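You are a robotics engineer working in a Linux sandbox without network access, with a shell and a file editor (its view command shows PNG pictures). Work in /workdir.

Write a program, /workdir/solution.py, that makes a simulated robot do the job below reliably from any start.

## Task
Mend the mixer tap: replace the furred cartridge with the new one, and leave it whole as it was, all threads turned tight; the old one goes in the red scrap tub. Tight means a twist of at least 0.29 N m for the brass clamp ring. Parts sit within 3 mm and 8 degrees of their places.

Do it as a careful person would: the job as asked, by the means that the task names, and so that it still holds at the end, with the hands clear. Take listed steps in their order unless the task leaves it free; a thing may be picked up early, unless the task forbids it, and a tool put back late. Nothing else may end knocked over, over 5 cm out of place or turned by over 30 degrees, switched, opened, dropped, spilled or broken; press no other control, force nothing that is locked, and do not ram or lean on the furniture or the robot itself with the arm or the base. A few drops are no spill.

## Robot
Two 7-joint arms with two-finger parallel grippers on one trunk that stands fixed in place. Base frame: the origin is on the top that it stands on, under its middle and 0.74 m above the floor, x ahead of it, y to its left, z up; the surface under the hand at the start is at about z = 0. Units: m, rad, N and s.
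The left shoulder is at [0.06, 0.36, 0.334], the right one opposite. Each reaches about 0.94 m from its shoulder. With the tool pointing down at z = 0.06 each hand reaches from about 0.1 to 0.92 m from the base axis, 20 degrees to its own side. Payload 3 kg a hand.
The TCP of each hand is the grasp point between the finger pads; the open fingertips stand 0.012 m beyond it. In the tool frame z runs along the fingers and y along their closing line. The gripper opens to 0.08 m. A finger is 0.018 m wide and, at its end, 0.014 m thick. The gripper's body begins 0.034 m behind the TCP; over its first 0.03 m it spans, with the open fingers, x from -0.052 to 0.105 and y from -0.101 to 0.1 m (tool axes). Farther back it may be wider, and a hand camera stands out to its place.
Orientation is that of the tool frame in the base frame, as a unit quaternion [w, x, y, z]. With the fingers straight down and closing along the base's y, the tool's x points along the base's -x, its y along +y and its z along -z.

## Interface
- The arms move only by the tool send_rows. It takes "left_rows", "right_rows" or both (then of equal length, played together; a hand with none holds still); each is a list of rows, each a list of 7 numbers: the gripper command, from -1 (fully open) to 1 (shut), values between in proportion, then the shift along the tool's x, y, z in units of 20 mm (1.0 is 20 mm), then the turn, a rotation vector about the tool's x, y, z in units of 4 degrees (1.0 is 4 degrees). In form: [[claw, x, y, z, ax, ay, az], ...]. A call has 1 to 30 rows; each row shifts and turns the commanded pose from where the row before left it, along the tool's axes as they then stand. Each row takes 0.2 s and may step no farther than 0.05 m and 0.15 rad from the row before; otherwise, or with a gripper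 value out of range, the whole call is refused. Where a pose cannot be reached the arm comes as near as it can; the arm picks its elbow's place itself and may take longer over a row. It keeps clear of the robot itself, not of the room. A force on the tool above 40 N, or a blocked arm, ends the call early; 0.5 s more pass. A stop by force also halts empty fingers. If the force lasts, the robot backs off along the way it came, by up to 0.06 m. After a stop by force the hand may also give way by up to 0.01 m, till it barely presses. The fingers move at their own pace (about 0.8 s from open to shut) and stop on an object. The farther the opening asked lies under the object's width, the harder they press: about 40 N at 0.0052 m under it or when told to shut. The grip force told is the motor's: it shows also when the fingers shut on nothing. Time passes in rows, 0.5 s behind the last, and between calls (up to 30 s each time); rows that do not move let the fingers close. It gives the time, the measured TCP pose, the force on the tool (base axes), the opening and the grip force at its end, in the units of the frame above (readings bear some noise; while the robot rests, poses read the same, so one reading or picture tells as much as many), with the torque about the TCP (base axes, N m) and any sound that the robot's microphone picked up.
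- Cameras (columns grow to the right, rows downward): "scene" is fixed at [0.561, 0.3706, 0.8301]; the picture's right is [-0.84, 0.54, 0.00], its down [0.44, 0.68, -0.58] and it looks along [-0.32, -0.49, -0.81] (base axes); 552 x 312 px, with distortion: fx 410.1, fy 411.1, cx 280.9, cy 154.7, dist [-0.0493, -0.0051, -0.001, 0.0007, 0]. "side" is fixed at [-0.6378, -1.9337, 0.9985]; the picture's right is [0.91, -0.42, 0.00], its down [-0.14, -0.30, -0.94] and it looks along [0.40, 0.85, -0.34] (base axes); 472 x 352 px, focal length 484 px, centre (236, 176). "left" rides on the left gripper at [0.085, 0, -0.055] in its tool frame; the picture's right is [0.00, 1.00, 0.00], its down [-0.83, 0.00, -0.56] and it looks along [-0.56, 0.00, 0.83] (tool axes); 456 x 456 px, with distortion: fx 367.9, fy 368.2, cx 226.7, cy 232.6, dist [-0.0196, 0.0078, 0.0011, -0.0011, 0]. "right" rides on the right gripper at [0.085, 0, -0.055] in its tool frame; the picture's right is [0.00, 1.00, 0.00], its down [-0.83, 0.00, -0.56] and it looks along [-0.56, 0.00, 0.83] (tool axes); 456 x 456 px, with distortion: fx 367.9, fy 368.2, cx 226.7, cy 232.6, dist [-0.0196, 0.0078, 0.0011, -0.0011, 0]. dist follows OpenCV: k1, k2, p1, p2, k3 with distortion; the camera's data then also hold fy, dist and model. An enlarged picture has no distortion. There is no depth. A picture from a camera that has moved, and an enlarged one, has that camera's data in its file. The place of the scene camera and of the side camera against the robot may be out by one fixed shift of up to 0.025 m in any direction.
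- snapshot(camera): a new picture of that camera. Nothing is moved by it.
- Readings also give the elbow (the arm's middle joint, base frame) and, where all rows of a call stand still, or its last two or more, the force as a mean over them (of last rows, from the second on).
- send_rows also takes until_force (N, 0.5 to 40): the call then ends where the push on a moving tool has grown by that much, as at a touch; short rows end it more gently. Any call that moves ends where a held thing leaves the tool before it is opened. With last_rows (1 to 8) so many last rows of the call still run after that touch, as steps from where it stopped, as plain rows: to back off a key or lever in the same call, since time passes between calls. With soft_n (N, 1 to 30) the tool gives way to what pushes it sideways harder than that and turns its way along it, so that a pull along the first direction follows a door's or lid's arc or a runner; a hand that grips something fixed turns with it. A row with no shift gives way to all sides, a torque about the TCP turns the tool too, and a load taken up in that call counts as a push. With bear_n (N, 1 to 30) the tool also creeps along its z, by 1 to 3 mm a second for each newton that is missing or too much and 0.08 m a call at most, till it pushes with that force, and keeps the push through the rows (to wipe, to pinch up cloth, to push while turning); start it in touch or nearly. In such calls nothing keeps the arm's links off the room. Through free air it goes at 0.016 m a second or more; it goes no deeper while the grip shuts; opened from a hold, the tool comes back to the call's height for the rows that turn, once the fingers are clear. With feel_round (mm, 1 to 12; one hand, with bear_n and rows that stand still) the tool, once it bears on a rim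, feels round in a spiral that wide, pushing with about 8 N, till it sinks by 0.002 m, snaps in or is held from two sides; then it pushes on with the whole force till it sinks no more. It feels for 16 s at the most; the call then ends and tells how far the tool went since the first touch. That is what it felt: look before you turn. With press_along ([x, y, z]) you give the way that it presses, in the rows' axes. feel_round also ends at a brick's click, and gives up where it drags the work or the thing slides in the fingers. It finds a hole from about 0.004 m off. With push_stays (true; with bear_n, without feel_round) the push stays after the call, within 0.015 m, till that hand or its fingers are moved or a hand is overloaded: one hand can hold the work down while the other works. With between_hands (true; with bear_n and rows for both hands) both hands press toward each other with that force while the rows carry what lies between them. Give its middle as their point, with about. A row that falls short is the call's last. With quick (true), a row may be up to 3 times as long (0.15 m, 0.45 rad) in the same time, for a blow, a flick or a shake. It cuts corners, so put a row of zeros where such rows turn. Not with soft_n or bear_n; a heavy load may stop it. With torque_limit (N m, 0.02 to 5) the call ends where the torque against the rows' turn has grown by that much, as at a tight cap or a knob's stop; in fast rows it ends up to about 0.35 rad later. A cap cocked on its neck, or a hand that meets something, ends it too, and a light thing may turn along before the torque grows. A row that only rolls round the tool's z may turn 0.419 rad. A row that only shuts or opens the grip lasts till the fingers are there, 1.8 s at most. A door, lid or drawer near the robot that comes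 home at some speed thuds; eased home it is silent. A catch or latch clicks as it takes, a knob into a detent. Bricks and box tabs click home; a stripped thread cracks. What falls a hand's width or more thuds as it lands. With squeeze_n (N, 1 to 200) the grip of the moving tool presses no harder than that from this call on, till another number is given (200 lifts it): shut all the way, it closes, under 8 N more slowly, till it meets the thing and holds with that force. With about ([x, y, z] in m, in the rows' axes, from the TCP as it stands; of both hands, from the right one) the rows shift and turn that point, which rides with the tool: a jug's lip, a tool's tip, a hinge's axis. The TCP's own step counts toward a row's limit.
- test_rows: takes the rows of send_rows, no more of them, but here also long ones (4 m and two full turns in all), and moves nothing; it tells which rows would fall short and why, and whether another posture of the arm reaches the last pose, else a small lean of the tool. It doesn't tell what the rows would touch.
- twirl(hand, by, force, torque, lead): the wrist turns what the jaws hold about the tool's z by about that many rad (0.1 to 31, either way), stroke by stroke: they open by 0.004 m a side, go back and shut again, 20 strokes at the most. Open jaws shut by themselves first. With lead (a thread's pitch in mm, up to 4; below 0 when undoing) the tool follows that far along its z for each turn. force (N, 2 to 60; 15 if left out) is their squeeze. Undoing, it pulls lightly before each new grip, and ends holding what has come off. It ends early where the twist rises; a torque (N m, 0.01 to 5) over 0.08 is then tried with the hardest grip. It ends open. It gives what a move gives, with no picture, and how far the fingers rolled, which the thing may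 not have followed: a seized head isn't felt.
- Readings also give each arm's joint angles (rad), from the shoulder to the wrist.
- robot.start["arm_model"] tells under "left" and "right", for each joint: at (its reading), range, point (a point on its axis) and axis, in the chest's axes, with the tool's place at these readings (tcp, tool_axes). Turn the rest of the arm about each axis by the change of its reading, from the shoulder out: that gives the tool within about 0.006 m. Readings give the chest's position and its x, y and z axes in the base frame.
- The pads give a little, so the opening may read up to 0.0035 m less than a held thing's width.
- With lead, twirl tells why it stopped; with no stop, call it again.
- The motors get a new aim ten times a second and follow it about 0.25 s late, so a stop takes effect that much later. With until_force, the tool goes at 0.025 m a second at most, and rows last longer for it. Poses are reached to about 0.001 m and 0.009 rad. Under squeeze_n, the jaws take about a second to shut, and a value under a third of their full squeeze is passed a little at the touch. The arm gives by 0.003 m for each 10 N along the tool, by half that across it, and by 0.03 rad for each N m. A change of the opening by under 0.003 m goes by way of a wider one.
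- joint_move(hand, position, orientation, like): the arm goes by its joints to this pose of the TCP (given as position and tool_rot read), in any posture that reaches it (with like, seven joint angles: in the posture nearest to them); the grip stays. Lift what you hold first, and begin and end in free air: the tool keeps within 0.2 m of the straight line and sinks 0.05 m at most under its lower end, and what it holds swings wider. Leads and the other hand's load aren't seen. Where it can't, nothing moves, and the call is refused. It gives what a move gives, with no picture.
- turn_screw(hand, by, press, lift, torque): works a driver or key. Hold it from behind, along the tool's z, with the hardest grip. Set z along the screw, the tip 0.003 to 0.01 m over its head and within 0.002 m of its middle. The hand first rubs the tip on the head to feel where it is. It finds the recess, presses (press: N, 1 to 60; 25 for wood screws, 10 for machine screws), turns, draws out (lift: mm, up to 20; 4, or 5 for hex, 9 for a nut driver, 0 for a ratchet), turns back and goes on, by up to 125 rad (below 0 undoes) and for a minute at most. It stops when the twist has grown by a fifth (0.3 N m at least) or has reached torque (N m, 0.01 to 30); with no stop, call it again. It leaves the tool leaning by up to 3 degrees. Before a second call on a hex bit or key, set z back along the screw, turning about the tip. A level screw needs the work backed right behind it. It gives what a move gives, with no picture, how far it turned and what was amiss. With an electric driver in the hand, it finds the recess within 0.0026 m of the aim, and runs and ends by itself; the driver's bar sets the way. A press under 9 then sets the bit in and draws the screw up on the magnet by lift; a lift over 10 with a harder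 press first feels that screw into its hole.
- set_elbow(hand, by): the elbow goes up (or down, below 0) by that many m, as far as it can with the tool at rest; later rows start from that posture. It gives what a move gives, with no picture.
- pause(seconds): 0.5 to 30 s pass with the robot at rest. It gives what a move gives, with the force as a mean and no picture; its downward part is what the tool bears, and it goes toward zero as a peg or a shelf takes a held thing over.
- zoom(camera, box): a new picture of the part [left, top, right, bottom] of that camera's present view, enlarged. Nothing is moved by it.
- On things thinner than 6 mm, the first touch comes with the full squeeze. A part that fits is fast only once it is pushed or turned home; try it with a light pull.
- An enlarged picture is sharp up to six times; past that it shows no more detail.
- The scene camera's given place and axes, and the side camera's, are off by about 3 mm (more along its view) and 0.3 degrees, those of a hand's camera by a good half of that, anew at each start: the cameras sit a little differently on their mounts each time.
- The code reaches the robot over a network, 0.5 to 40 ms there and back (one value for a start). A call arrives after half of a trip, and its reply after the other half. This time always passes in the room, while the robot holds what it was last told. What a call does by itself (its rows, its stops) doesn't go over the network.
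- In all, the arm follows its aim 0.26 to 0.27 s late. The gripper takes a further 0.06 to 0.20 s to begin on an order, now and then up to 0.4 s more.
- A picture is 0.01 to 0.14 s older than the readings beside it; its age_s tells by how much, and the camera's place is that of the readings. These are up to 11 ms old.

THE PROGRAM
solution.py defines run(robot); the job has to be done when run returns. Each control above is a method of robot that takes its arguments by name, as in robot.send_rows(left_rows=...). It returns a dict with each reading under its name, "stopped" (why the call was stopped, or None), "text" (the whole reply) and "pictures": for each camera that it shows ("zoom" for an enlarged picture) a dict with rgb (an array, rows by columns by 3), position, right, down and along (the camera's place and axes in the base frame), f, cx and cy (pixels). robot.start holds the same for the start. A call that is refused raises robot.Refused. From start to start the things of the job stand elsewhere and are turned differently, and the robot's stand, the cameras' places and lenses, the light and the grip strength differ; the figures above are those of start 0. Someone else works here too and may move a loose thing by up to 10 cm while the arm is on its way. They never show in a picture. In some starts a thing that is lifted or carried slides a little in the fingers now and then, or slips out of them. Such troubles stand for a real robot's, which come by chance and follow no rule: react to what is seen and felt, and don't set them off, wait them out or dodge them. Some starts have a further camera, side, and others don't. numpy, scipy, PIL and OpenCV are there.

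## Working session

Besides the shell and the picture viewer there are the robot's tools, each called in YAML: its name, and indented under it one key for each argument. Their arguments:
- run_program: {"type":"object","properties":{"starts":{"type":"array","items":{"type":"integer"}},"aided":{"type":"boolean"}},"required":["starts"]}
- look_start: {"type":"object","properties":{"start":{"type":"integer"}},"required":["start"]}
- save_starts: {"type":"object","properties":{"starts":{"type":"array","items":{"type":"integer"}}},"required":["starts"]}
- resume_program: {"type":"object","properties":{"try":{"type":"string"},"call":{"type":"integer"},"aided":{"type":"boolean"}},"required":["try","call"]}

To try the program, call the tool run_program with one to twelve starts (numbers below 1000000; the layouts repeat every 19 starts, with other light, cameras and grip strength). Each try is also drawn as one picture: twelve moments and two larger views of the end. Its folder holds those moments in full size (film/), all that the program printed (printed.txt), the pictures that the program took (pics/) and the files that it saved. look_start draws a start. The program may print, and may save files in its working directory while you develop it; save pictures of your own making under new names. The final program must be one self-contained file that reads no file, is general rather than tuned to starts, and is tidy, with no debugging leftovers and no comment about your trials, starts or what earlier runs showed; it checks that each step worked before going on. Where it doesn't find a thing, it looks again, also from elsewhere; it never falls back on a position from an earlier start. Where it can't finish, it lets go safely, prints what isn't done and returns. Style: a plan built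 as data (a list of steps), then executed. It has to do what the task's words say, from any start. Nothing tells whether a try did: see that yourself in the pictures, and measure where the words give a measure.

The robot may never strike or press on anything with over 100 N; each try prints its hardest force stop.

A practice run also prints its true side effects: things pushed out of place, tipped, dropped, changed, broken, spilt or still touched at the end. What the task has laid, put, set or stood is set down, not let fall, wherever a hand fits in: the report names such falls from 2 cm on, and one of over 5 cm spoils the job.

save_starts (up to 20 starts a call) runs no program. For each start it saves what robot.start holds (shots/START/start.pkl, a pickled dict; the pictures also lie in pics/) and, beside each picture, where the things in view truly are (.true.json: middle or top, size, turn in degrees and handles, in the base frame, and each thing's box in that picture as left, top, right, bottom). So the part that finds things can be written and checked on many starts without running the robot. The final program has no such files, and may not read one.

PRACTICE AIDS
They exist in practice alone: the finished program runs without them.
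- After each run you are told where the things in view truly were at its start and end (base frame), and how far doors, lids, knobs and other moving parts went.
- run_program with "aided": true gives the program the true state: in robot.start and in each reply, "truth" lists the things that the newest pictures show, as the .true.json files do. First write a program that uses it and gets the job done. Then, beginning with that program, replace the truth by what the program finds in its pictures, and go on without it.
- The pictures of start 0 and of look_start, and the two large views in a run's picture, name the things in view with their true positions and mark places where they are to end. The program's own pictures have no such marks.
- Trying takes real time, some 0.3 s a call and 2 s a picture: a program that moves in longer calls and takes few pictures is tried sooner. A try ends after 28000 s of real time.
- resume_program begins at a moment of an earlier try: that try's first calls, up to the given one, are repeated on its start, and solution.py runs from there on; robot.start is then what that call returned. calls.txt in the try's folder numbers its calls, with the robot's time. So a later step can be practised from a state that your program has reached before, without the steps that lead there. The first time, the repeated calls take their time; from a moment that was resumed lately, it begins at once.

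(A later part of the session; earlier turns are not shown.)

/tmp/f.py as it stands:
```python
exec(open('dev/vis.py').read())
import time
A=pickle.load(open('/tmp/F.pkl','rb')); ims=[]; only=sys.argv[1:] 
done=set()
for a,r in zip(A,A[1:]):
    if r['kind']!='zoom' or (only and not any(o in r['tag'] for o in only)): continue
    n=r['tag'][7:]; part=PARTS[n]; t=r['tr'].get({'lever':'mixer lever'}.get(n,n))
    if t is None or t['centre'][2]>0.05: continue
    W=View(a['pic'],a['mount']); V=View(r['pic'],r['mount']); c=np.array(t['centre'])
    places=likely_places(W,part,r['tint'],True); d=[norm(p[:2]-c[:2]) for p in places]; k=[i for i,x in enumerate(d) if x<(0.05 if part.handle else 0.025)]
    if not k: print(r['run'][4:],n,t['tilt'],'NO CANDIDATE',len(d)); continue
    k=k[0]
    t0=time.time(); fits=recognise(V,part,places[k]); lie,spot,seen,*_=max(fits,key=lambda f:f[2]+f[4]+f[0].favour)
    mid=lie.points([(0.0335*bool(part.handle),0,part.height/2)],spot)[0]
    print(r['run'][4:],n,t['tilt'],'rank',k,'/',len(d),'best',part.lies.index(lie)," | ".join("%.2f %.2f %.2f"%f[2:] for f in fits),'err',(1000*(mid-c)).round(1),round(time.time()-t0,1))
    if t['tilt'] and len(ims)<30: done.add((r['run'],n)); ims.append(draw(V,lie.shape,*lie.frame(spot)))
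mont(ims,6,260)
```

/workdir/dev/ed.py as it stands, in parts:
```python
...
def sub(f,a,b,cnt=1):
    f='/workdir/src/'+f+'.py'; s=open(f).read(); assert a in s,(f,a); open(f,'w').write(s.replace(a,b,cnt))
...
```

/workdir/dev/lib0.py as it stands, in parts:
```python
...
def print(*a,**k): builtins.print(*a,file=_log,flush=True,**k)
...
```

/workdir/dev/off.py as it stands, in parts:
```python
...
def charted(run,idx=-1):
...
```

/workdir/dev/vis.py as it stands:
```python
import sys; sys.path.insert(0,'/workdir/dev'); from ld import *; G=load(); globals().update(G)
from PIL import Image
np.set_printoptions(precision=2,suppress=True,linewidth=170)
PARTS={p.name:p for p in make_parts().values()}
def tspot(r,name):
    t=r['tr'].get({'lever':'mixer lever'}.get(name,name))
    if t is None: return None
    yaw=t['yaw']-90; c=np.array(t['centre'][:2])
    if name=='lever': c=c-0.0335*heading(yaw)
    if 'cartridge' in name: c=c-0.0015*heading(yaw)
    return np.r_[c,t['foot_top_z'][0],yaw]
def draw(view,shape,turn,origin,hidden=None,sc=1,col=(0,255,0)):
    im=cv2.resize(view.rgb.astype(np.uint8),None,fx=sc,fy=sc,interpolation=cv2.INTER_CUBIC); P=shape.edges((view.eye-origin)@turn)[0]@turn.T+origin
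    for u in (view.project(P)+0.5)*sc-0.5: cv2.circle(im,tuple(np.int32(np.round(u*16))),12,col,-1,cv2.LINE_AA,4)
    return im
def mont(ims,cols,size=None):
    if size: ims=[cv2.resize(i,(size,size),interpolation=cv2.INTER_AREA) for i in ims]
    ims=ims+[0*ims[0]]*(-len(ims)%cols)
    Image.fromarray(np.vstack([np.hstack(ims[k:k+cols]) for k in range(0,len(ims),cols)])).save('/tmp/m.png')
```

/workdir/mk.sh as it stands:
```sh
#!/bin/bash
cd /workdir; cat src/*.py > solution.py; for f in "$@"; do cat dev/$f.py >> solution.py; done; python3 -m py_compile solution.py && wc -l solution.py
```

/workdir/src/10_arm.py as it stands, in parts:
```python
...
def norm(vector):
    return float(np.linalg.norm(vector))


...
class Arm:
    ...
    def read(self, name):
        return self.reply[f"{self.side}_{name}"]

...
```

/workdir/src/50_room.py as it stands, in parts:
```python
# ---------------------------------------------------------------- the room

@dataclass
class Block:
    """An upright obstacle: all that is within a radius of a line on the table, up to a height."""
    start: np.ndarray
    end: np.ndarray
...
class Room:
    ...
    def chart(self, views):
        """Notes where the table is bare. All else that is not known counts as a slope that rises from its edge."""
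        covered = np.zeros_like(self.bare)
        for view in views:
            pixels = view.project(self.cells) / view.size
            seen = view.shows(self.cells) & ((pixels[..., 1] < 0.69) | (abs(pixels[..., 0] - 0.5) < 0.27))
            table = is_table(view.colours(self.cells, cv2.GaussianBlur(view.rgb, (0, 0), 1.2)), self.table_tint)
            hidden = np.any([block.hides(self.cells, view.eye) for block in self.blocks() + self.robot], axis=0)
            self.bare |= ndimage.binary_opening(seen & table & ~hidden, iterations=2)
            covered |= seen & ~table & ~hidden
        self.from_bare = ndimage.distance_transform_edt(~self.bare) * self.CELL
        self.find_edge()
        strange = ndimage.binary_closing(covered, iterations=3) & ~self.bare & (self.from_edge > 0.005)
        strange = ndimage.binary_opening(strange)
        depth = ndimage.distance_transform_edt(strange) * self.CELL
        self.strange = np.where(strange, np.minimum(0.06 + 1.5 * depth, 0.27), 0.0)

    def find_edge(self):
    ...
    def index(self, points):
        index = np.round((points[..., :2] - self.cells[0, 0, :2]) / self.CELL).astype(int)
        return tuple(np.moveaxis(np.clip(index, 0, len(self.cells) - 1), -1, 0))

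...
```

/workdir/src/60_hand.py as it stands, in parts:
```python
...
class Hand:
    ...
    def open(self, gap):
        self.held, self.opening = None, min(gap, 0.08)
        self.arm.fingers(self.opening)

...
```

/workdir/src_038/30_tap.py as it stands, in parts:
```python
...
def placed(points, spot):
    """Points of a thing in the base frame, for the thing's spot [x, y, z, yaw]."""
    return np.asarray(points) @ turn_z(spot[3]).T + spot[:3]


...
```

```bash
cd /workdir; sed -n 1,350p src/70_job.py
```

```text
# ---------------------------------------------------------------- the job

PITCH = 0.0015
THREAD_RISE = 0.005
GOOD_FIT, FAIR_FIT, POOR_FIT = 0.55, 0.46, 0.34
DRAG = 0.07
TIPPING_HEIGHT = 0.045
TIPPING_TURNS = (-55, -80, -105, -30, 25, 50, -130)
TIPPING_SWINGS = (0, 40, -40, 80)
TIGHT = (0.38, 0.36, 0.34, 0.32, 0.3)
SEARCH = [((0, 0), 0), ((0, 0), 4), ((0, 0), -4)] + [(0.0016 * heading(a), 0) for a in (0, 180, 60, 240, 120, 300)]


def way_out(pose):
    """The poses by which a leaning hand leaves a part: back along the fingers, then up and upright."""
    back = drawn_back(pose, 0.05)
    return [back, changed(back, z=back[2] + 0.07, pitch=0.0)]


class Job:
    """The steps of the repair. Each goes by what is known of its part, so that it can be begun again."""

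    def __init__(self, robot):
        self.parts = make_parts()
        self.arm, self.other = Arm(robot, "left"), Arm(robot, "right")
        self.room = Room(list(self.parts.values()), [self.arm.shoulder, self.other.shoulder], self.arm.pose)
        self.hand = Hand(robot, self.arm, self.room)
        self.least_views = 3
        self.window = None
        self.lever_yaw = None

    # ------------------------------------------------------------ looking

    def make_room(self):
        if not self.other.park():
            raise Trouble("the other arm did not get out of the way")

    def survey(self):
        """Finds the tap, the tub and the new cartridge, from as many viewpoints as it takes."""
        room, cartridge, views, best = self.room, self.parts["new cartridge"], [], 0.0
        for view in self.hand.views():
            views.append(view)
            room.learn_table(views)
            for score, plate in find_plates(view):
                if score > best and (tap := self.read_direction(view, plate)) is not None:
                    best, room.tap = score, tap
            if (tub := find_tub(view)) is not None:
                room.tub = tub
            if places := likely_places(view, cartridge, room.table_tint):
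                cartridge.spot = np.r_[places[0], 0.0]
            missing = any(found is None for found in (room.tap, room.tub, cartridge.spot))
            if len(views) >= self.least_views and not missing:
                break
        self.least_views += 1
        if not views or missing:
            raise Trouble("the tap, the tub or the new cartridge is nowhere to be seen")
        self.note_tap(room.tap)
        room.chart(views)
        self.measure_tap()

    def read_direction(self, view, plate):
        """The tap's spot from its plate and the dots on its lever; None if there are no dots over that plate."""
        hub = np.r_[plate[:2], DOTS[0, 2]]
        dots = find_dots(self.hand.zoom(view, hub, 0.06), hub, 0.018) if view.shows(hub, 12) else None
        return None if dots is None else np.r_[plate[:2], 0.0, wrap(plate[3], bearing(dots[1] - dots[0]) - 90, 180)]

    def note_tap(self, tap):
        self.room.tap = tap
        for part in self.parts.values():
            if part.place == "tap":
                part.spot = self.seat_of(part)

    def seat_of(self, part):
        return self.room.tap + (0, 0, part.seat, 0)

    def in_tub(self, part):
        return part.place == "table" and self.room.ground(part.spot)[0] == "tub"

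    def measure_tap(self):
        """Looks at the tap from several sides, as far round as there is room. That also tells how the camera sits."""
        tap, views = self.room.tap, []
        for turn in (50, 0, -50, -100):
            yaw = self.arm.natural_yaw(tap) + turn * self.arm.outward
            choices = [[pose_at(tap[:2] - back * heading(yaw + play), z, yaw + play, pitch)]
                       for play in (0, -0.3 * turn) for back, z, pitch in ((0.0, 0.27, 10), (0.06, 0.3, 8))]
            choice, route = self.hand.find_way(choices) or (None, None)
            if choice and self.hand.follow(route):
                views.append(self.hand.zoom(self.hand.snapshot(), tap[:3] + 0.03 * UP, 0.1))
            if turn < 0 and choice is not choices[0]:
                break
        tap, self.hand.mount = adjust_tap(views, tap)
        self.note_tap(tap)

    def sees(self, view, part):
        """Whether a view shows a part lying loose. If so, its spot and the way it lies are noted."""
        room, anyhow = self.room, part.place == "lost" or part.fallen
        if (tub := find_tub(view)) is not None and norm(tub[:2] - room.tub[:2]) > 0.015:
            room.tub = tub
        places = [place for place in likely_places(view, part, room.table_tint, anyhow)
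                  if room.admits(part, place) and not room.behind_tap(place, view.eye)]
        best = (max(FAIR_FIT - 0.06 * part.misses, POOR_FIT), None, None)
        for place in sorted(places[:6], key=lambda place: norm(place[:2] - part.spot[:2])):
            place[2] = room.ground(place)[1]
            close = self.hand.zoom(view, place + part.height / 2 * UP, 0.045 + part.handle / (2 if anyhow else 5))
            score, lie, spot = recognise(close, part, place)
            if lie and (score := score + room.credit(part, lie, spot)) > best[0] and room.admits(part, spot):
                best = (score, lie, spot)
            if best[0] > GOOD_FIT:
                break
        if best[1]:
            part.place, part.lie, part.spot = "table", *best[1:]
        return bool(best[1])

    def sees_on_tap(self, part):
        """Whether a part is seen on the tap, from right above it. If so, its spot and the way it lies are noted."""
        spot = self.seat_of(part)
        close = self.hand.zoom(self.hand.snapshot(), spot[:3] + (part.height / 2 + 0.01) * UP, 0.05)
        if lean := recognise_lean(close, part, spot, self.room.table_tint):
            part.place, part.lie, part.spot = "tap", *lean
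            return True
        if part.handle and (turned := measure(close, part, part.upright, spot)) is not None:
            spot[3] = wrap(turned[3], spot[3])
        rise, seen = measure_on_tap(close, part, spot)
        spot[2] += max(rise, 0.0)
        if seen < 0.66 or rise < -0.0025 or self.colour_share(close, part, part.rim(spot)) < 0.4:
            return False
        part.place, part.lie, part.spot = "tap", part.upright, spot
        return True

    def colour_share(self, view, part, points):
        return has_colour(view.colours(points), part.colour, self.room.table_tint).mean()

    def find(self, part):
        """Looks for a part all over the table and on the tap; on the tap first, if it was lost over it."""
        def on_table():
            return any(self.sees(view, part) for view in self.hand.views(part.spot))

        def on_tap():
            self.hand.go(([pose_at(self.room.tap, OVER_TAP, yaw)] for yaw in self.tap_yaws(part)), ["tap"], "to the tap")
            return self.sees_on_tap(part)

        over_tap = norm(part.spot[:2] - self.room.tap[:2]) < 0.03
        if not (on_tap() or on_table() if over_tap else on_table() or on_tap()):
            part.place, part.misses = "lost", part.misses + 1
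            raise Trouble(f"the {part.name} is nowhere to be seen")

    def look_for_tub(self):
        tubs = (find_tub(view) for view in self.hand.views(self.room.tub))
        self.room.tub = next((tub for tub in tubs if tub is not None), self.room.tub)

    # ------------------------------------------------------------ taking hold

    def grip_yaws(self, hold, spot):
        """The yaws at which the fingers can take a part on a spot, the easiest first."""
        if hold.play == 90:
            return self.hand.yaws(spot)
        turns = np.linspace(-hold.play, hold.play, 2 * int(np.ceil(hold.play / 10)) + 1)
        yaws = [(self.arm.yaw_near(spot[3] + hold.turn + half + turn, spot), turn) for half in (0, 180) for turn in turns]
        return [yaw for yaw, _ in sorted(yaws, key=lambda pair: abs(pair[0] - self.arm.natural_yaw(spot)) + 2 * abs(pair[1]))]

    def tap_yaws(self, part):
        """The yaws at which the hand can work on an upright part at the tap, the surest first."""
        yaws = self.grip_yaws(part.hold, self.room.tap)
        if self.window is None:
            return yaws
        within = sorted((yaw for yaw in yaws if self.window[0] <= yaw <= self.window[1]),
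                        key=lambda yaw: abs(yaw - np.mean(self.stroke_ends())))
        return [self.lever_yaw] + within if part.handle else within

    def close_on(self, part, goal, width):
        """Brings the open fingers round a part, along their own direction, and shuts them."""
        self.hand.failed_grips.append(goal)
        above = drawn_back(goal, part.block().top + 0.018 - goal[2])
        self.hand.descend(above)
        self.arm.settle(above, within=0.0012)
        if self.hand.feel(drawn_back(goal, 0.0015), force=4, step=0.005):
            raise Trouble(f"the fingers did not get round the {part.name}")
        self.arm.settle(goal)
        if not self.hand.shut_on(width, gently=part.fallen):
            part.place = "lost"
            raise Trouble(f"the fingers did not find the {part.name}")
        self.hand.failed_grips.pop()

    def grip_on_tap(self, part):
        hold, yaws = part.lie.holds[0], self.tap_yaws(part)
        if part.fallen:
            yaws = sorted(self.grip_yaws(hold, part.spot), key=lambda yaw: abs(yaw - hold.square_yaw(part.spot, yaw)))
        ways = [[changed(hold.pose(part.spot, yaw), z=OVER_TAP), *(hold.pose(part.spot, yaw + turn) for turn in (play, -play, 0))]
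                for play, yaw in product((8, 0), yaws)]
        self.hand.open(hold.width + hold.spare - 0.004)
        self.close_on(part, self.hand.go(ways, ["tap"], "to the tap")[-1], hold.width)
        if part.handle:
            self.lever_yaw = self.arm.aim[3]

    def lift_off(self, part):
        start = self.arm.aim[2]
        self.hand.take_hold(part, part.lie.holds[0].width)
        if not self.arm.move(changed(self.arm.aim, z=start + 0.02), step=0.002, until_force=25):
            self.hand.check_hold()
            self.hand.feel_down(start)
            part.place, self.hand.held = "tap", None
            raise Trouble(f"the {part.name} does not come off")
        self.hand.rise(OVER_TAP)

    def ways_to_grip(self, part, twists):
        """The holds of a loose part, each with poses over and round it: a wanted twist first, a leaning hand last."""
        lie, spot = part.lie, part.spot
        for pitches, hold in product(((0,), (25, -25, 45)), lie.holds):
            wanted = [self.arm.yaw_near(spot[3] - twist, spot) for twist in twists if hold is part.hold and pitches == (0,)]
            grips = [hold.pose(spot, yaw, pitch) for yaw, pitch in product(wanted + self.grip_yaws(hold, spot), pitches)
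                     if not (pitch and lie.hinders(hold, spot, yaw, pitch))]
            yield hold, [[drawn_back(grip, part.block().top + 0.07 - grip[2]), grip] for grip in grips]

    def reach_for(self, part, plans):
        """Goes over a loose part, open for the first hold to which there is a way. Gives that hold and that way.

        Ways that lead close to something unknown are tried last.
        """
        for risky in (False, True):
            for hold, ways in plans():
                self.hand.open(hold.width + hold.spare)
                ways = (way for way in ways if (self.hand.intrusion(way) > SLIGHT) == risky)
                with suppress(NoWay):
                    return hold, self.hand.go(ways, [part, self.room.ground(part.spot)[0]])
        raise NoWay(f"no way to the {part.name}")

    def approach(self, part, plans):
        """Reaches for a loose part till it is seen where the way leads. Gives the hold, its pose and the way.

        A part that is hidden from there is taken on trust, once it has been seen from elsewhere to lie still.
        """
        trusted = False
        for _ in range(4):
            lie, spot = part.lie, part.spot
            hold, way = self.reach_for(part, plans)
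            if not (seen := self.sees(self.hand.snapshot(), part) or trusted):
                self.find(part)
            turn = wrap(part.spot[3] - spot[3]) * (lie.directed or (part.keyed and not self.in_tub(part)))
            still = part.lie is lie and norm(part.spot[:3] - spot[:3]) < hold.spare / 3 and abs(turn) < 5
            if seen and still:
                yaw, pitch = way[1][3:5]
                return hold, hold.pose(part.spot, yaw + turn * (hold is not part.hold), pitch), way
            if part.place != "table":
                break
            trusted = still
        raise Trouble(f"the {part.name} does not stay in one place")

    def pick_up(self, part, twists=()):
        hold, grip, _ = self.approach(part, partial(self.ways_to_grip, part, twists))
        self.close_on(part, grip, hold.width)
        if part.lie.sideways:
            yaw = part.spot[3] + grip[3] - hold.square_yaw(part.spot, grip[3])
            part.spot = np.r_[grip[:2] - hold.ahead * heading(yaw), part.spot[2], yaw]
        self.hand.take_hold(part, hold.width)
        self.hand.move(drawn_back(grip, 0.012), step=0.004)
        self.hand.move(drawn_back(grip, 0.05), step=0.015)

    def fetch(self, part, twists=()):
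        """Gets a part into the hand, from the tap or from the table."""
        if part.place == "tap":
            self.grip_on_tap(part)
            self.lift_off(part)
        if part.place == "table":
            self.pick_up_or_free(part, twists)

    # ------------------------------------------------------------ getting at what lies in a tight place

    def pick_up_or_free(self, part, twists=()):
        """Picks a part up. Where there is no way to it, room is made for the next try."""
        try:
            self.pick_up(part, twists)
        except NoWay:
            if self.in_tub(part):
                raise
            if not self.move_neighbour(part):
                self.drag(part)
            raise Trouble(f"the {part.name} lay in a tight place") from None

    def move_neighbour(self, part):
        """Tells whether another part that stands in the way to the given one could be put elsewhere."""
        ground = self.room.ground(part.spot)[0]
        ways = [way for _, ways in self.ways_to_grip(part, ()) for way in ways]

        def clear_ways(*ignoring):
            return len(list(self.hand.clear_choices(ways, [part, ground, *ignoring])))

        self.room.avoid(part.spot, 0.15)
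        for other in self.room.parts:
            if other.place == "table" and not self.in_tub(other) and clear_ways(other) > clear_ways():
                with suppress(NoWay):
                    self.pick_up(other)
                    self.set_down(other)
                    return True
        return False

    def ways_to_drag(self, part):
        """Poses over and on a part, and those by which the shut fingertips draw it to where it has the most room."""
        room, ground = self.room, self.room.ground(part.spot)[0]

        def room_at(shift, *ignoring):
            points = part.outline(part.spot + shift[:4])
            known, strange = room.clearance(points, [part, *ignoring])
            return min(known, room.from_robot(points) + 0.03) - strange

        shifts = [pose_at(DRAG * heading(angle), 0.0, 0.0) for angle in range(0, 360, 30)]
        shifts = [shift for shift in shifts if all(room_at(share * shift, ground, "spout") > 0 for share in (0.3, 0.6, 1.0))]
        touches = [pose_at(point, point[2] + least_height(pitch), yaw, pitch)
                   for pitch, yaw, point in product((0, -25, 25, 45), self.hand.yaws(part.spot), part.crest())]
        touches = [touch for touch in touches if room.clearance(self.hand.points([touch]), [part])[0] > 0.002]
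        for shift, touch in product(sorted(shifts, key=lambda shift: -room_at(shift, "plate"))[:5], touches[::1 + len(touches) // 60]):
            yield [drawn_back(touch, 0.06), touch, touch + shift, drawn_back(touch + shift, 0.06)]

    def drag(self, part):
        self.hand.open(0.0)
        _, touch, end, _ = self.hand.go(self.ways_to_drag(part), [part], f"to the {part.name}")
        self.hand.failed_grips.append(touch)
        part.place, part.spot = "lost", part.spot + (end - touch)[:4]
        if self.hand.feel(drawn_back(touch, 0.008), step=0.004) or self.hand.feel(drawn_back(touch, -0.008)):
            self.arm.move(self.arm.aim + end - touch, step=0.002, bear_n=4)
        self.hand.move(drawn_back(self.arm.aim, 0.06), step=0.01)

    # ------------------------------------------------------------ standing up what has fallen

    def recover(self, part):
        """Finds a lost part. One that rests askew on the tap is laid on the table."""
        if part.place == "lost":
            self.find(part)
        if part.lie in part.leans:
            if part.place != "table":
                self.take_off(part)
            self.find(part)

    def stand_up(self, part):
        """Finds a lost part, and turns a fallen one onto its foot. Where there is no room for that, it is moved first."""
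        for daring in (SLIGHT, DEEPEST, DEEPEST, DEEPEST):
            self.recover(part)
            if not part.fallen:
                return
            if part.place == "table":
                try:
                    self.tip_over(part, daring)
                except NoWay:
                    self.pick_up_or_free(part)
            if part.place == "hand":
                self.set_down(part)
        raise Trouble(f"the {part.name} does not stand up")

    def ways_to_tip(self, part, spot, yaws, daring):
        """Poses over and round a fallen part, and those of the turns that stand it up, swung to where there is room.
```

```bash
cd /workdir; sed -n 351,690p src/70_job.py
```

```text
        Daring is how deep the hand may reach into the room that is kept round unknown things.
        """
        for swing, yaw in product(TIPPING_SWINGS, yaws):
            grip = part.lie.holds[0].pose(spot, yaw, part.lie.tips[0][0])
            way = [drawn_back(grip, 0.09), grip]
            for start, end in part.lie.tips:
                high = changed(way[-1], z=spot[2] + TIPPING_HEIGHT, pitch=start)
                turned = changed(high, yaw=yaw + swing * self.arm.outward, pitch=end)
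                way += [high, turned, changed(turned, z=spot[2] + least_height(end))]
            if self.arm.stretch(way[0]) > 0.25 and 0.36 < self.arm.stretch(way[-1]) < 0.82:
                known, strange = self.room.clearance(self.hand.points(way), [part, self.room.ground(spot)[0]])
                if known > 0.006 and strange <= daring:
                    yield way + way_out(way[-1])

    def tip_over(self, part, daring):
        def plans():
            lie, spot = part.lie, part.spot
            turns = (0,) if lie.sideways else (0, 180)
            yaws = [self.arm.yaw_near(spot[3] + turn, spot) for turn in turns] if lie.directed else self.hand.yaws(spot)
            yield lie.holds[0], self.ways_to_tip(part, spot, yaws * part.fallen, daring)

        hold, grip, way = self.approach(part, plans)
        ground, last_yaw = part.spot[2], way[-1][3]
        self.close_on(part, grip, hold.width)
        part.place = "lost"
        for number, (start, end) in enumerate(part.lie.tips):
            if number:
                self.hand.move(changed(self.arm.aim, pitch=start))
                self.hand.shut_on(hold.width)
            high = changed(self.arm.aim, z=ground + TIPPING_HEIGHT)
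            self.hand.move(high, changed(high, yaw=last_yaw, pitch=end), step=0.006, turn=5)
            self.hand.feel_down(ground + least_height(end), force=2.5, step=0.0015)
            self.hand.open(hold.width + 0.009)
        self.hand.move(*way_out(self.arm.aim), step=0.005, turn=5)

    # ------------------------------------------------------------ setting down

    def lower_onto(self, z):
        """Lowers the held part till it stands. Tells whether that is at the given height, and not on something else."""
        def height():
            return self.hand.held_spot(self.arm.pose)[2] - z

        self.hand.look_at_load()
        if not (self.hand.feel_down(self.arm.pose[2] - height() + 0.006, step=0.005) or self.hand.feel_down(z + 0.006)):
            raise Trouble(f"nothing bears the {self.hand.held.name}")
        if height() < 0.007 or self.hand.look_at_load():
            return height() < 0.007
        self.hand.press_level()
        return True

    def let_go(self, place, z):
        part = self.hand.held
        part.place, part.spot = place, self.hand.held_spot(self.arm.pose)
        part.spot[2] = z
        self.hand.open(self.hand.opening + 0.018)
        self.hand.rise(OVER_TAP if place == "tap" else part.block().top + 0.05)

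    def free_places(self):
        """The bare places of the table, the handiest first."""
        room, places = self.room, patch((0.3, 0.06, 0.0), 0.42, 0.02).reshape(-1, 3)
        places = places[room.bare[room.index(places)]]
        reach, other_reach, from_tap = (np.linalg.norm(places[:, :2] - at[:2], axis=1)
                                        for at in (self.arm.shoulder, self.other.shoulder, room.tap))
        drawbacks = [0.4 - reach, reach - 0.62, 0.2 - places[:, 0], 0.3 - other_reach, 0.12 - room.from_edge[room.index(places)]]
        drawbacks += [0.15 - part.block().distance(places) for part in room.parts if part.place == "table" and part.height > 0.05]
        return places[np.argsort(from_tap + 3 * np.maximum(drawbacks, 0).sum(axis=0))]

    def fits_at(self, part, pose):
        return self.room.is_free(part, self.hand.held_spot(pose)) and self.room.clearance(self.hand.points([pose]))[0] > 0.012

    def ways_to_set_down(self, part, turn):
        """Poses over and on free places for the held part.

        The hand stands turned by the given angle there, and has room to take the part anew turned the other way.
        """
        for place in self.free_places():
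            for yaw in self.arm.natural_yaw(place) + turn + np.array([-10, -30, 10, -50, 30]) * self.arm.outward:
                if self.fits_at(part, pose := self.hand.pose_for(place, yaw)):
                    yield [changed(pose, z=pose[2] + 0.06), changed(pose, yaw=yaw - 2 * turn, pitch=0.0), pose]
                    break

    def ways_to_lay_down(self, part):
        """Poses over and on free places for a fallen part, and those that stand it up there; the roomiest first."""
        ways = []
        for place, turn in product(self.free_places()[::2], TIPPING_TURNS * part.fallen):
            yaw = self.arm.natural_yaw(place) + turn * self.arm.outward
            pose = self.hand.pose_for(place, self.arm.yaw_near(yaw - self.hand.twist * part.lie.directed, place))
            if self.room.from_edge[self.room.index(place)] > 0.07 and self.fits_at(part, pose):
                ways += [[changed(pose, z=pose[2] + 0.06), pose, *way]
                         for way in self.ways_to_tip(part, np.r_[place, yaw], [yaw], DEEPEST - SLIGHT)]
        return sorted(ways, key=lambda way: -min(self.hand.leeway(subdivide(way, 0.1, 30)), 0.02))

    def set_down(self, part, turn=0.0):
        """Sets the held part down on bare table; a fallen one where there is room to stand it up, if that can be."""
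        try:
            self.hand.go(self.ways_to_lay_down(part)[:50])
        except NoWay:
            self.hand.go(islice(self.ways_to_set_down(part, turn), 60), purpose="to a free place")
        if not self.lower_onto(0.0):
            self.room.avoid(self.arm.pose, 0.05)
            raise Trouble(f"something lies where the {part.name} was to go")
        self.let_go("table", 0.0)

    # ------------------------------------------------------------ taking apart

    def take_off(self, part):
        if part.place == "lost":
            self.find(part)
        if part.place != "table" or self.room.ground(part.spot)[0] != "table":
            self.fetch(part)
            self.set_down(part)

    def find_window(self):
        """Finds the yaws between which the hand can turn at the tap, both where it is and above."""
        here = self.arm.aim
        ends = [[self.arm.rehearse([changed(here, z=z), changed(here, z=z, yaw=here[3] + turn)])[0][3]
                 for z in (here[2], OVER_TAP)] for turn in (-140, 140)]
        self.window = (min(max(ends[0]) + 6, here[3]), max(min(ends[1]) - 6, here[3]))

    def stroke_ends(self):
        middle = np.clip(self.arm.natural_yaw(self.room.tap), self.window[0] + 75, self.window[1] - 75)
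        return max(self.window[0], middle - 75), min(self.window[1], middle + 75)

    def regrip(self, part, yaw):
        """Lets go of the ring on the tap and takes it again at another yaw."""
        self.hand.open(part.width + 0.012)
        self.hand.move(changed(self.arm.aim, yaw=yaw), turn=20)
        self.arm.settle(pose_at(part.spot, part.spot[2] + part.grip, yaw))
        if not self.hand.shut_on(part.width):
            raise Trouble(f"the fingers did not find the {part.name}")

    def stroke(self, part, start, end, **options):
        """Turns the ring from one yaw toward another. Tells whether it got there."""
        self.regrip(part, start)
        arrived = self.arm.move(changed(self.arm.aim, yaw=end), turn=11, **options)
        part.spot[2] = np.clip(part.spot[2] + PITCH * (self.arm.aim[3] - start) / 360, part.seat, part.seat + THREAD_RISE)
        return arrived

    def comes_free(self):
        """Whether the gripped part follows a light pull."""
        start = self.arm.pose[2]
        self.arm.move(changed(self.arm.aim, z=self.arm.aim[2] + 0.005), step=0.001, until_force=8)
        return self.arm.pose[2] > start + 0.003

    def unscrew(self, part):
        if part.place == "lost":
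            self.find(part)
        if part.place == "tap":
            self.grip_on_tap(part)
            self.find_window()
            low, high = self.stroke_ends()
            for _ in range(int(2200 / max(high - low, 30))):
                self.stroke(part, low, high)
                if part.spot[2] > part.seat + THREAD_RISE / 2 and self.comes_free():
                    part.spot[2] = self.arm.pose[2] - part.grip
                    self.hand.move(changed(self.arm.aim, yaw=(low + high) / 2), turn=11)
                    self.lift_off(part)
                    break
            else:
                raise Trouble(f"the {part.name} does not come off its thread")
        self.take_off(part)

    def over_tub(self):
        """Whether red, and hardly any bare table, is seen where the tub's floor should be."""
        view, floor = self.hand.snapshot(), placed(patch((0, 0, TUB_FLOOR), 1.0, 0.1) * (0.05, 0.035, 1), self.room.tub)
        seen = view.colours(floor)[view.shows(floor)]
        return np.mean(redness(seen) > 0.25) > 0.15 and np.mean(is_table(seen, self.room.table_tint)) < 0.08

    def scrap(self, part):
        self.recover(part)
        try:
            self.look_for_tub()
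            self.fetch(part)
        except NoWay:
            if self.in_tub(part):
                return
            raise
        floors = placed([(along, 0.0, TUB_FLOOR) for along in (0.0, 0.015, -0.015)], self.room.tub)
        poses = [self.hand.pose_for(floor, yaw) for floor in floors for yaw in self.hand.yaws(floor)]
        try:
            self.hand.go(([changed(pose, z=pose[2] + 0.06), pose] for pose in poses), ["tub"], "to the tub")
        except NoWay:
            self.set_down(part)
            raise
        if not (self.over_tub() and self.lower_onto(TUB_FLOOR)):
            raise Trouble("the tub is no longer in its place")
        self.let_go("table", TUB_FLOOR)
        self.look_for_tub()
        around = patch(part.spot[:3] + 0.02 * UP, 0.03, 0.002)
        if not self.in_tub(part) or self.colour_share(self.hand.snapshot(), part, around) < 0.06:
            part.place = "lost"
            raise Trouble(f"the {part.name} is not seen in the tub")

    # ------------------------------------------------------------ putting together

    def fit(self, part):
        seat = self.seat_of(part) + (0, 0, THREAD_RISE * part.threaded, 0)
        twists = [] if part.threaded else [seat[3] - yaw for yaw in self.tap_yaws(part)]
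        self.stand_up(part)
        if self.in_tub(part):
            self.take_off(part)
        self.fetch(part, twists)
        self.arm.snapped = False
        if not (self.bring_over_tap(part, seat) and self.hand.look_at_load() and self.push_home(part, seat)):
            self.hand.rise(OVER_TAP)
            self.set_down(part, min((wrap(twist - self.hand.twist) / 2 for twist in twists[:5]), key=abs, default=0.0))
            raise Trouble(f"the {part.name} has to be taken anew")
        if part.snaps:
            self.hand.press_till_snap()
        self.let_go("tap", seat[2])
        self.check_seat(part, seat)
        if part.snaps and not self.arm.snapped:
            self.press_with_fingertips(part)
            self.check_seat(part, seat)

    def bring_over_tap(self, part, seat):
        """Tells whether the part could be brought over its seat in the way that it is held."""
        if not self.hand.holds_square:
            return False
        yaws = [] if part.threaded else [self.arm.yaw_near(seat[3] - self.hand.twist, seat)]
        yaws += [] if part.keyed else self.tap_yaws(part)
        try:
            self.hand.go(([changed(pose, z=OVER_TAP), pose] for pose in (self.hand.pose_for(seat, yaw) for yaw in yaws)),
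                         ["tap"], "to the tap")
        except NoWay:
            return False
        return True

    def push_home(self, part, seat):
        """Lowers the held part onto its seat. Where it catches, it is lifted and tried a little to the side."""
        z = OVER_TAP - 0.012
        for shift, turn in SEARCH:
            yaw = wrap(seat[3] - self.hand.twist + turn, self.arm.aim[3]) if part.keyed else self.arm.aim[3]
            goal = self.hand.pose_for(seat + (*shift, 0, 0), yaw)
            self.arm.settle(changed(goal, z=z), within=0.0006)
            while True:
                self.hand.feel_down(goal[2] - 0.004, step=0.0015)
                caught = self.arm.pose[2]
                self.hand.bear(14.0 if part.snaps and caught < goal[2] + 0.012 else 5.0)
                if self.arm.pose[2] < goal[2] + 0.0025:
                    return True
                if self.arm.pose[2] > caught - 0.001:
                    break
            z = self.arm.pose[2] + 0.003
            self.hand.move(changed(self.arm.aim, z=z))
            if not self.hand.look_at_load():
                break
        return False

    def press_with_fingertips(self, part):
        top = part.spot[2] + part.height
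        self.hand.open(part.bore)
        self.arm.settle(pose_at(part.spot, top + 0.022, self.arm.aim[3]))
        self.hand.feel_down(top - 0.004)
        self.hand.press_till_snap()
        self.hand.rise(OVER_TAP)
        self.hand.open(0.07)
        if not self.arm.snapped:
            raise Trouble(f"the {part.name} does not snap on")

    def check_seat(self, part, seat):
        if not self.sees_on_tap(part):
            part.place = "lost"
            raise Trouble(f"the {part.name} is not seen on the tap")
        if part.spot[2] > seat[2] + 0.003 or abs(part.spot[3] - seat[3]) > 4.5:
            raise Trouble(f"the {part.name} does not sit right")
        part.spot = seat

    def tighten(self, part):
        self.grip_on_tap(part)
        low, high = self.stroke_ends()
        goals = list(TIGHT)
        for _ in range(int(2600 / max(high - low, 30))):
            if self.stroke(part, high, low, torque_limit=0.2):
                continue
            twist = self.twist_on(part, goals[0])
            if twist >= goals[0]:
                print(f"  tightened to {twist:.2f} N m")
                self.hand.open(part.width + 0.014)
                self.hand.move(changed(self.arm.aim, yaw=(low + high) / 2), turn=20)
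                self.hand.rise(OVER_TAP)
                self.check_seat(part, self.seat_of(part))
                return
            if twist > 0.2 and len(goals) > 1:
                goals.pop(0)
        raise Trouble(f"the {part.name} does not get tight")

    def twist_on(self, part, goal):
        """Turns the ring on in small steps till it bears a twist. Gives the highest steady twist that was felt."""
        low, high = self.stroke_ends()
        self.regrip(part, high)
        felt, best = [], 0.0
        for yaw in np.arange(high, max(low, high - 66), -1.5)[1:]:
            self.hand.move(changed(self.arm.aim, yaw=yaw))
            felt.append(self.arm.read("wrist_torque")[2])
            if np.mean(felt[-2:]) > goal:
                best = max(best, self.steady_twist())
            if best >= goal or (len(felt) > 20 and np.mean(felt) < 0.05):
                break
        return max(best, min(goal - 0.01, np.percentile(felt, 75)))

    def steady_twist(self):
        readings = []
        while len(readings) < 4 or (len(readings) < 10 and np.mean(readings) > 0.25):
            self.arm.hold_still(1)
            readings.append(self.arm.read("wrist_torque")[2])
        return np.mean(readings)

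    # ------------------------------------------------------------ getting clear

    def back_off(self):
        """Gets the hand up into free air after trouble, with what it holds; turned, if it cannot go straight up."""
        if not self.hand.held:
            self.hand.open(max(self.hand.opening, self.arm.gap + 0.012))
        top = changed(self.arm.aim, z=max(self.arm.aim[2], OVER_TAP), roll=0.0)
        goals = [changed(top, yaw=top[3] + turn) for turn in (0, 20, -20, 45, -45)]
        self.arm.move(next((goal for goal in goals if not self.arm.rehearse([goal])[1]), top), step=0.005, until_force=20)

    def put_aside(self, but=None):
        """Sets down what the hand holds, unless it is the given part; right below, if there is no way to a free place."""
        if self.hand.held not in (None, but):
            try:
                self.set_down(self.hand.held)
            except NoWay:
                self.hand.feel_down(least_height(self.arm.aim[4]), step=0.004)
                self.let_go("lost", 0.0)

    def clear_hands(self):
        self.put_aside()
        self.back_off()
        self.hand.open(0.08)
        self.arm.move(changed(self.arm.aim, z=max(self.arm.aim[2], 0.28)))
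```

```bash
cd /workdir; cp -r src src_039; cat dev/off.py dev/ed.py dev/sm.py; ls runs | tail -8; ls runs/039_start5; cat dev/trace.py | head -80
```

```text
exec(open('dev/vis.py').read())
import pickle
class Fake:
    class Refused(Exception): pass
    def __init__(s): s.start=pickle.load(open('shots/0/start.pkl','rb'))
    def test_rows(s,**k): return {'text':''}
def job_at(run,idx=-1):
    P=pics(run); r=P[idx]; j=Job(Fake()); j.room.tap=r['tap']; j.room.table_tint=r['tint']; j.hand.mount=r['mount']
    T={}
    for q in P[:len(P)+idx+1 if idx<0 else idx+1]:
        for k,t in q['tr'].items():
            if 'centre' in t: T[k]=t
    t=T['red scrap tub']; j.room.tub=np.r_[t['centre'][:2],0,t['yaw']]
    for p in j.parts.values():
        p.place,p.spot=r['spots'][p.name]
    return j,P,T
def charted(run,idx=-1):
    j,P,T=job_at(run,idx); first=[]
    for r in P:
        if r['tap'] is not None and abs(r['mount']).sum()>0: break
        if r['kind']=='snapshot' and r['pose'][2]>0.4: first.append(View(r['pic']))
    q=next(r for r in P if abs(r['mount']).sum()>0); keep={p.name:(p.place,p.spot) for p in j.parts.values()}
    for p in j.parts.values(): p.place,p.spot=q['spots'][p.name]
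    j.room.chart(first)
    for p in j.parts.values(): p.place,p.spot=keep[p.name]
    return j,P,T
def room_of(lay):
    d=pickle.load(open(f'/workdir/dev/room{lay}.pkl','rb')); j=Job(Fake())
    for k in ('bare','strange','from_bare','from_edge','tap','tub'): setattr(j.room,k,d[k])
    for k,p in j.parts.items(): p.place,p.spot=d['spots'][k]
    return j,d['T']
import re
def sub(f,a,b,cnt=1):
    f='/workdir/src/'+f+'.py'; s=open(f).read(); assert a in s,(f,a); open(f,'w').write(s.replace(a,b,cnt))
def subdef(f,name,new):
    f='/workdir/src/'+f+'.py'; s=open(f).read(); m=re.search(r'^( *)def '+name+r'\(',s,re.M); assert m,(f,name)
    i=m.start(); ind=m.group(1)
    m2=re.compile(r'\n\n+(?='+ind+r'(?:def |@|# ---|class )|\S)|\n*\Z').search(s,i)
    new=new.strip('\n')
    open(f,'w').write(s[:i]+new+s[m2.start():] if new else s[:i]+s[m2.end():])
import sys,glob,re
for d in sorted(glob.glob(f'/workdir/runs/{sys.argv[1]}_*'),key=lambda s:int(s.split('start')[1])):
    L=open(d+'/log.txt').read().splitlines(); print('==',d.split('/')[-1]); last=None; t=[]
    for l in L:
        if '## ' in l and not re.search(r'##  |## Not|## The',l): t.append(re.match(r'\[\d+ (\d+)',l).group(1))
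        s=None
        if re.search(r'##  |## Not|Traceback|Error|REFUSED',l): s=l[:150]
        elif 'STOP' in l and 'as much as was asked' not in l and 'torque' not in l and 'left the tool' not in l: s=l[:l.index('F [')][:80]+l[l.index('STOP'):][:100]
        elif 'MOVED' in l and '-v' in sys.argv: s=l[:120]
        if s and s.split(']',1)[1]!=last: print('  ',re.sub(' +',' ',s)); last=s.split(']',1)[1]
    print('   times',*t,L[-1].split(']')[0][1:],'| tests failed',sum('test:' in l for l in L))
038_start26
038_start9
039_start0
039_start11
039_start16
039_start2
039_start26
039_start5
calls.txt
film
film.png
log.txt
pics
pics.pkl
printed.txt
solution.py


# ======== development tracing
import builtins, sys, pickle, time, traceback
np.set_printoptions(precision=4, suppress=True, linewidth=200)
_log=open('log.txt','w'); _T={}; _pics=[]; _tag=['']; _n=[0]; _t=[0.0]
def log(*a): builtins.print(f'[{_n[0]} {_t[0]:.0f}s]',*a,file=_log,flush=True)
_NAMES={'lever':'mixer lever'}
def print(*a):
    log('##',*a)
    e=sys.exc_info()[1]
    if e is not None and not isinstance(e,Trouble) and type(e).__name__!='Refused': log(traceback.format_exc()); builtins.print('CRASH',repr(e))
    if a[0].startswith((' ','Not','The')): builtins.print(*a)
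def true_spot(part):
    t=_T.get(_NAMES.get(part.name,part.name))
    if t is None: return None
    yaw=t['yaw']-90; c=np.array(t['centre'][:2])
    if part.handle: c=c-0.0335*heading(yaw)
    return np.r_[c,t['foot_top_z'][0],yaw]
class _Robot:
    def __init__(s,r): s.r=r; s.start=r.start; s.Refused=r.Refused
    def __getattr__(s,name):
        def call(**k):
            try: rep=getattr(s.r,name)(**k)
            except s.r.Refused as e: log('REFUSED',name,str(e)[:200]); raise
            _n[0]+=1; _t[0]=rep.get('time',_t[0])
            for t in rep.get('truth') or []:
                if 'tilt' not in t or 'centre' not in t: continue
                o=_T.get(t['name']); h=_job[0].hand.held
                if o and norm(np.array(o['centre'])-t['centre'])>0.006 and not(h and _NAMES.get(h.name,h.name)==t['name']) and (o['centre'][2]<0.05 or t['centre'][2]<0.05): log('MOVED',t['name'],o['centre'],'->',t['centre'],t['yaw'],'tilt',t['tilt'])
                _T[t['name']]=t
            if name in('snapshot','zoom'):
                j=_job[0]; pic=dict(list(rep['pictures'].values())[0]); pic['rgb']=cv2.imencode('.png',np.asarray(pic['rgb'],np.uint8))[1]
                with open('pics.pkl','ab') as f: pickle.dump(dict(n=_n[0],tag=_tag[0],kind=name,pic=pic,pose=j.arm.pose,gap=j.arm.gap,mount=j.hand.mount,truth=rep.get('truth'),held=j.hand.held and j.hand.held.name,foot=j.hand.foot,twist=j.hand.twist,tap=j.room.tap,tint=j.room.table_tint,spots={p.name:(p.place,p.spot) for p in j.parts.values()}),f)
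            elif name=='test_rows':
                if 'fall short' in rep['text']: log('   test:',rep['text'][rep['text'].index('fall short'):][:130])
            elif 'left_position' in rep:
                o={a:b for a,b in k.items() if not a.endswith('rows') and a not in('position','orientation','like','hand')}
                rows=k.get('left_rows',[]); w,x,y,z=rep['left_tool_rot']
                e=(Rotation.from_quat([x,y,z,w])*Rotation.from_matrix(DOWN)).as_euler('ZYX',degrees=True)
                log('    ',name[:4],len(rows),o or '',np.array(rep['left_position']),e.round(1),'F',rep.get('left_mean force',rep['left_ft_force']),'T',rep['left_wrist_torque'][2],'gap',rep['left_finger_gap'],('gf',rep['left_finger_force']) if 'squeeze_n' in k and rows[0][0]==1 else '',('STOP '+rep['stopped'][:160]) if rep['stopped'] else '',('HEARD '+str(rep['heard'])) if rep.get('heard') else '', ('q'+str(np.round(rep['left_joint angles'],1))) if len(rows)>4 and not o or name=='joint_move' else '', rep['text'][:400].replace('\n',' ') if 'feel_round' in k else '')
            return rep
        return call
_job=[None]; _init=Job.__init__
def _new(s,robot): _job[0]=s; _init(s,robot)
Job.__init__=_new
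def _tr(part):
    t=_T.get(_NAMES.get(part.name,part.name)); return None if t is None else (true_spot(part),t['tilt'])
def _wrapf(name,show):
    f=globals()[name]
    def g(*a):
        r=f(*a)
        try: log(name,*show(a,r))
        except Exception as e: log('TRACE',name,repr(e))
        return r
    globals()[name]=g
def _hand(a,r):
    v,part,pose,foot,twist=a; t=_tr(part)
    return part.name,'shift',(1000*r[0]).round(1),'seen',round(r[1],2),*(() if t is None else ('true',(1000*(axes(pose).T@(t[0][:3]-pose[:3])-foot)).round(1),round(wrap(t[0][3]-pose[3]-twist),1),'tilt',t[1]))
_wrapf('measure_in_hand',_hand)
_wrapf('recognise',lambda a,r:(a[1].name,'at',a[2][:2],'score',round(r[0],2),'lie',r[1] and (a[1].lies+list(a[1].leans)).index(r[1]),r[2],'was',a[1].spot,'true',_T.get(_NAMES.get(a[1].name,a[1].name),{}).get('centre'),_tr(a[1])))
_wrapf('measure_on_tap',lambda a,r:(a[1].name,'rise',round(1000*r[0],1),'seen',round(r[1],2),'true',_tr(a[1])))
_wrapf('recognise_lean',lambda a,r:(a[1].name,r and (r[0].angles,r[1]),_tr(a[1])))
_wrapf('find_tub',lambda a,r:(r,_T.get('red scrap tub',{}).get('centre')))
_wrapf('adjust_tap',lambda a,r:(len(a[0]),r))
_wrapf('find_plates',lambda a,r:([(float(round(s,1)),p.round(3).tolist()) for s,p in r],))
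def _tagged(cls,name):
    f=getattr(cls,name)
    def g(s,*a):
        old=_tag[0]; _tag[0]=name+''.join(' '+x.name for x in a if isinstance(x,Part))
        try: return f(s,*a)
        finally:
            _tag[0]=old
            if name=='find_window': log('window',s.window)
    setattr(cls,name,g)
for _m in ('sees_on_tap','find','pick_up','look_for_tub','over_tub','find_window','tip_over'): _tagged(Job,_m)
_tagged(Hand,'look_at_load')
_run=run
def run(robot):
    try: _run(_Robot(robot))
```

```bash
cd /workdir; cat > /tmp/e1.py <<'EOF'
exec(open('dev/ed.py').read())
sub('50_room','''        """Notes where the table is bare. All else that is not known counts as a slope that rises from its edge."""
''','''        """Notes where the table is bare, and where something unknown stands on it."""
''')
sub('50_room','''        strange = ndimage.binary_closing(covered, iterations=3) & ~self.bare & (self.from_edge > 0.005)
        strange = ndimage.binary_opening(strange)
        depth = ndimage.distance_transform_edt(strange) * self.CELL
        self.strange = np.where(strange, np.minimum(0.06 + 1.5 * depth, 0.27), 0.0)
''','''        self.note_strange(covered)

    def note_strange(self, covered):
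        """Unknown things count as tall. Near the tap, they are taken to slope away from it."""
        doubtful = ~self.bare & (self.from_edge > 0.005)
        strange = ndimage.binary_opening(ndimage.binary_closing(covered, iterations=3) & doubtful)
        to_tap = self.tap[:2] - self.cells[..., :2]
        distance = np.maximum(np.linalg.norm(to_tap, axis=-1), self.CELL)
        depth = self.CELL * sum(strange[self.index(self.cells[..., :2] + to_tap * (step / distance)[..., None])]
                                for step in np.arange(0.0, 0.15, self.CELL))
        height = np.minimum(0.06 + depth * np.interp(distance, (0.25, 0.35), (1.5, 10.0)), TALL)
        self.strange = np.where((depth > 0) & doubtful, height, 0.0)
        self.strange = np.maximum(self.strange, ndimage.maximum_filter(self.strange, 7) - 0.09)
''')
sub('50_room','''# ---------------------------------------------------------------- the room

''','''# ---------------------------------------------------------------- the room

TALL = 0.27


''')
EOF
python3 /tmp/e1.py; ./mk.sh; cat dev/vis.py | head -40; cat > /tmp/c1.py <<'EOF'
exec(open('dev/off.py').read())
ims=[]
for run in ['039_start0','039_start5','039_start16','039_start2','039_start11','039_start26']:
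    j,P,T=charted(run,12); r=j.room
    im=np.zeros(r.bare.shape+(3,),np.uint8); im[r.bare]=(200,200,200)
    c=cv2.applyColorMap(np.uint8(r.strange/0.27*255),cv2.COLORMAP_JET); im[r.strange>0]=c[r.strange>0]
    im=cv2.resize(im,None,fx=2,fy=2,interpolation=cv2.INTER_NEAREST)
    px=lambda p:(int((p[1]+0.7)*400),int((p[0]+0.45)*400))
    cv2.circle(im,px(r.tap),11,(0,0,0),-1)
    for k,t in T.items():
        if 'leaf' in k or 'tub' in k or 'sham' in k:
            s=np.array(t['size'][:2])/2; pts=placed([(-s[0],-s[1],0),(s[0],-s[1],0),(s[0],s[1],0),(-s[0],s[1],0)],np.r_[t['centre'],t['yaw']])
            cv2.polylines(im,[np.int32([px(p) for p in pts])],True,(255,0,255),1)
            if 'leaf' in k: print(run,k,t['centre'],t['size'],t['yaw'])
    ims.append(im)
cv2.imwrite('/tmp/m.png',np.vstack([np.hstack(ims[:3]),np.hstack(ims[3:])]))
EOF
python3 /tmp/c1.py
```

```text
2087 solution.py
import sys; sys.path.insert(0,'/workdir/dev'); from ld import *; G=load(); globals().update(G)
from PIL import Image
np.set_printoptions(precision=2,suppress=True,linewidth=170)
PARTS={p.name:p for p in make_parts().values()}
def tspot(r,name):
    t=r['tr'].get({'lever':'mixer lever'}.get(name,name))
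    if t is None: return None
    yaw=t['yaw']-90; c=np.array(t['centre'][:2])
    if name=='lever': c=c-0.0335*heading(yaw)
    if 'cartridge' in name: c=c-0.0015*heading(yaw)
    return np.r_[c,t['foot_top_z'][0],yaw]
def draw(view,shape,turn,origin,hidden=None,sc=1,col=(0,255,0)):
    im=cv2.resize(view.rgb.astype(np.uint8),None,fx=sc,fy=sc,interpolation=cv2.INTER_CUBIC); P=shape.edges((view.eye-origin)@turn)[0]@turn.T+origin
    for u in (view.project(P)+0.5)*sc-0.5: cv2.circle(im,tuple(np.int32(np.round(u*16))),12,col,-1,cv2.LINE_AA,4)
    return im
def mont(ims,cols,size=None):
    if size: ims=[cv2.resize(i,(size,size),interpolation=cv2.INTER_AREA) for i in ims]
    ims=ims+[0*ims[0]]*(-len(ims)%cols)
    Image.fromarray(np.vstack([np.hstack(ims[k:k+cols]) for k in range(0,len(ims),cols)])).save('/tmp/m.png')
039_start0 leaflet [0.524, -0.058, 0.133] [0.42, 0.193, 0.265] -90.0
039_start5 leaflet [0.523, 0.119, 0.133] [0.42, 0.193, 0.265] -89.0
039_start16 leaflet [0.52, 0.096, 0.133] [0.42, 0.193, 0.265] -92.0
039_start2 leaflet [-0.231, -0.23, 0.133] [0.42, 0.193, 0.265] 76.0
039_start11 leaflet [-0.2, -0.142, 0.133] [0.42, 0.193, 0.265] 78.0
039_start26 leaflet [0.54, -0.044, 0.133] [0.42, 0.193, 0.265] -107.0
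```

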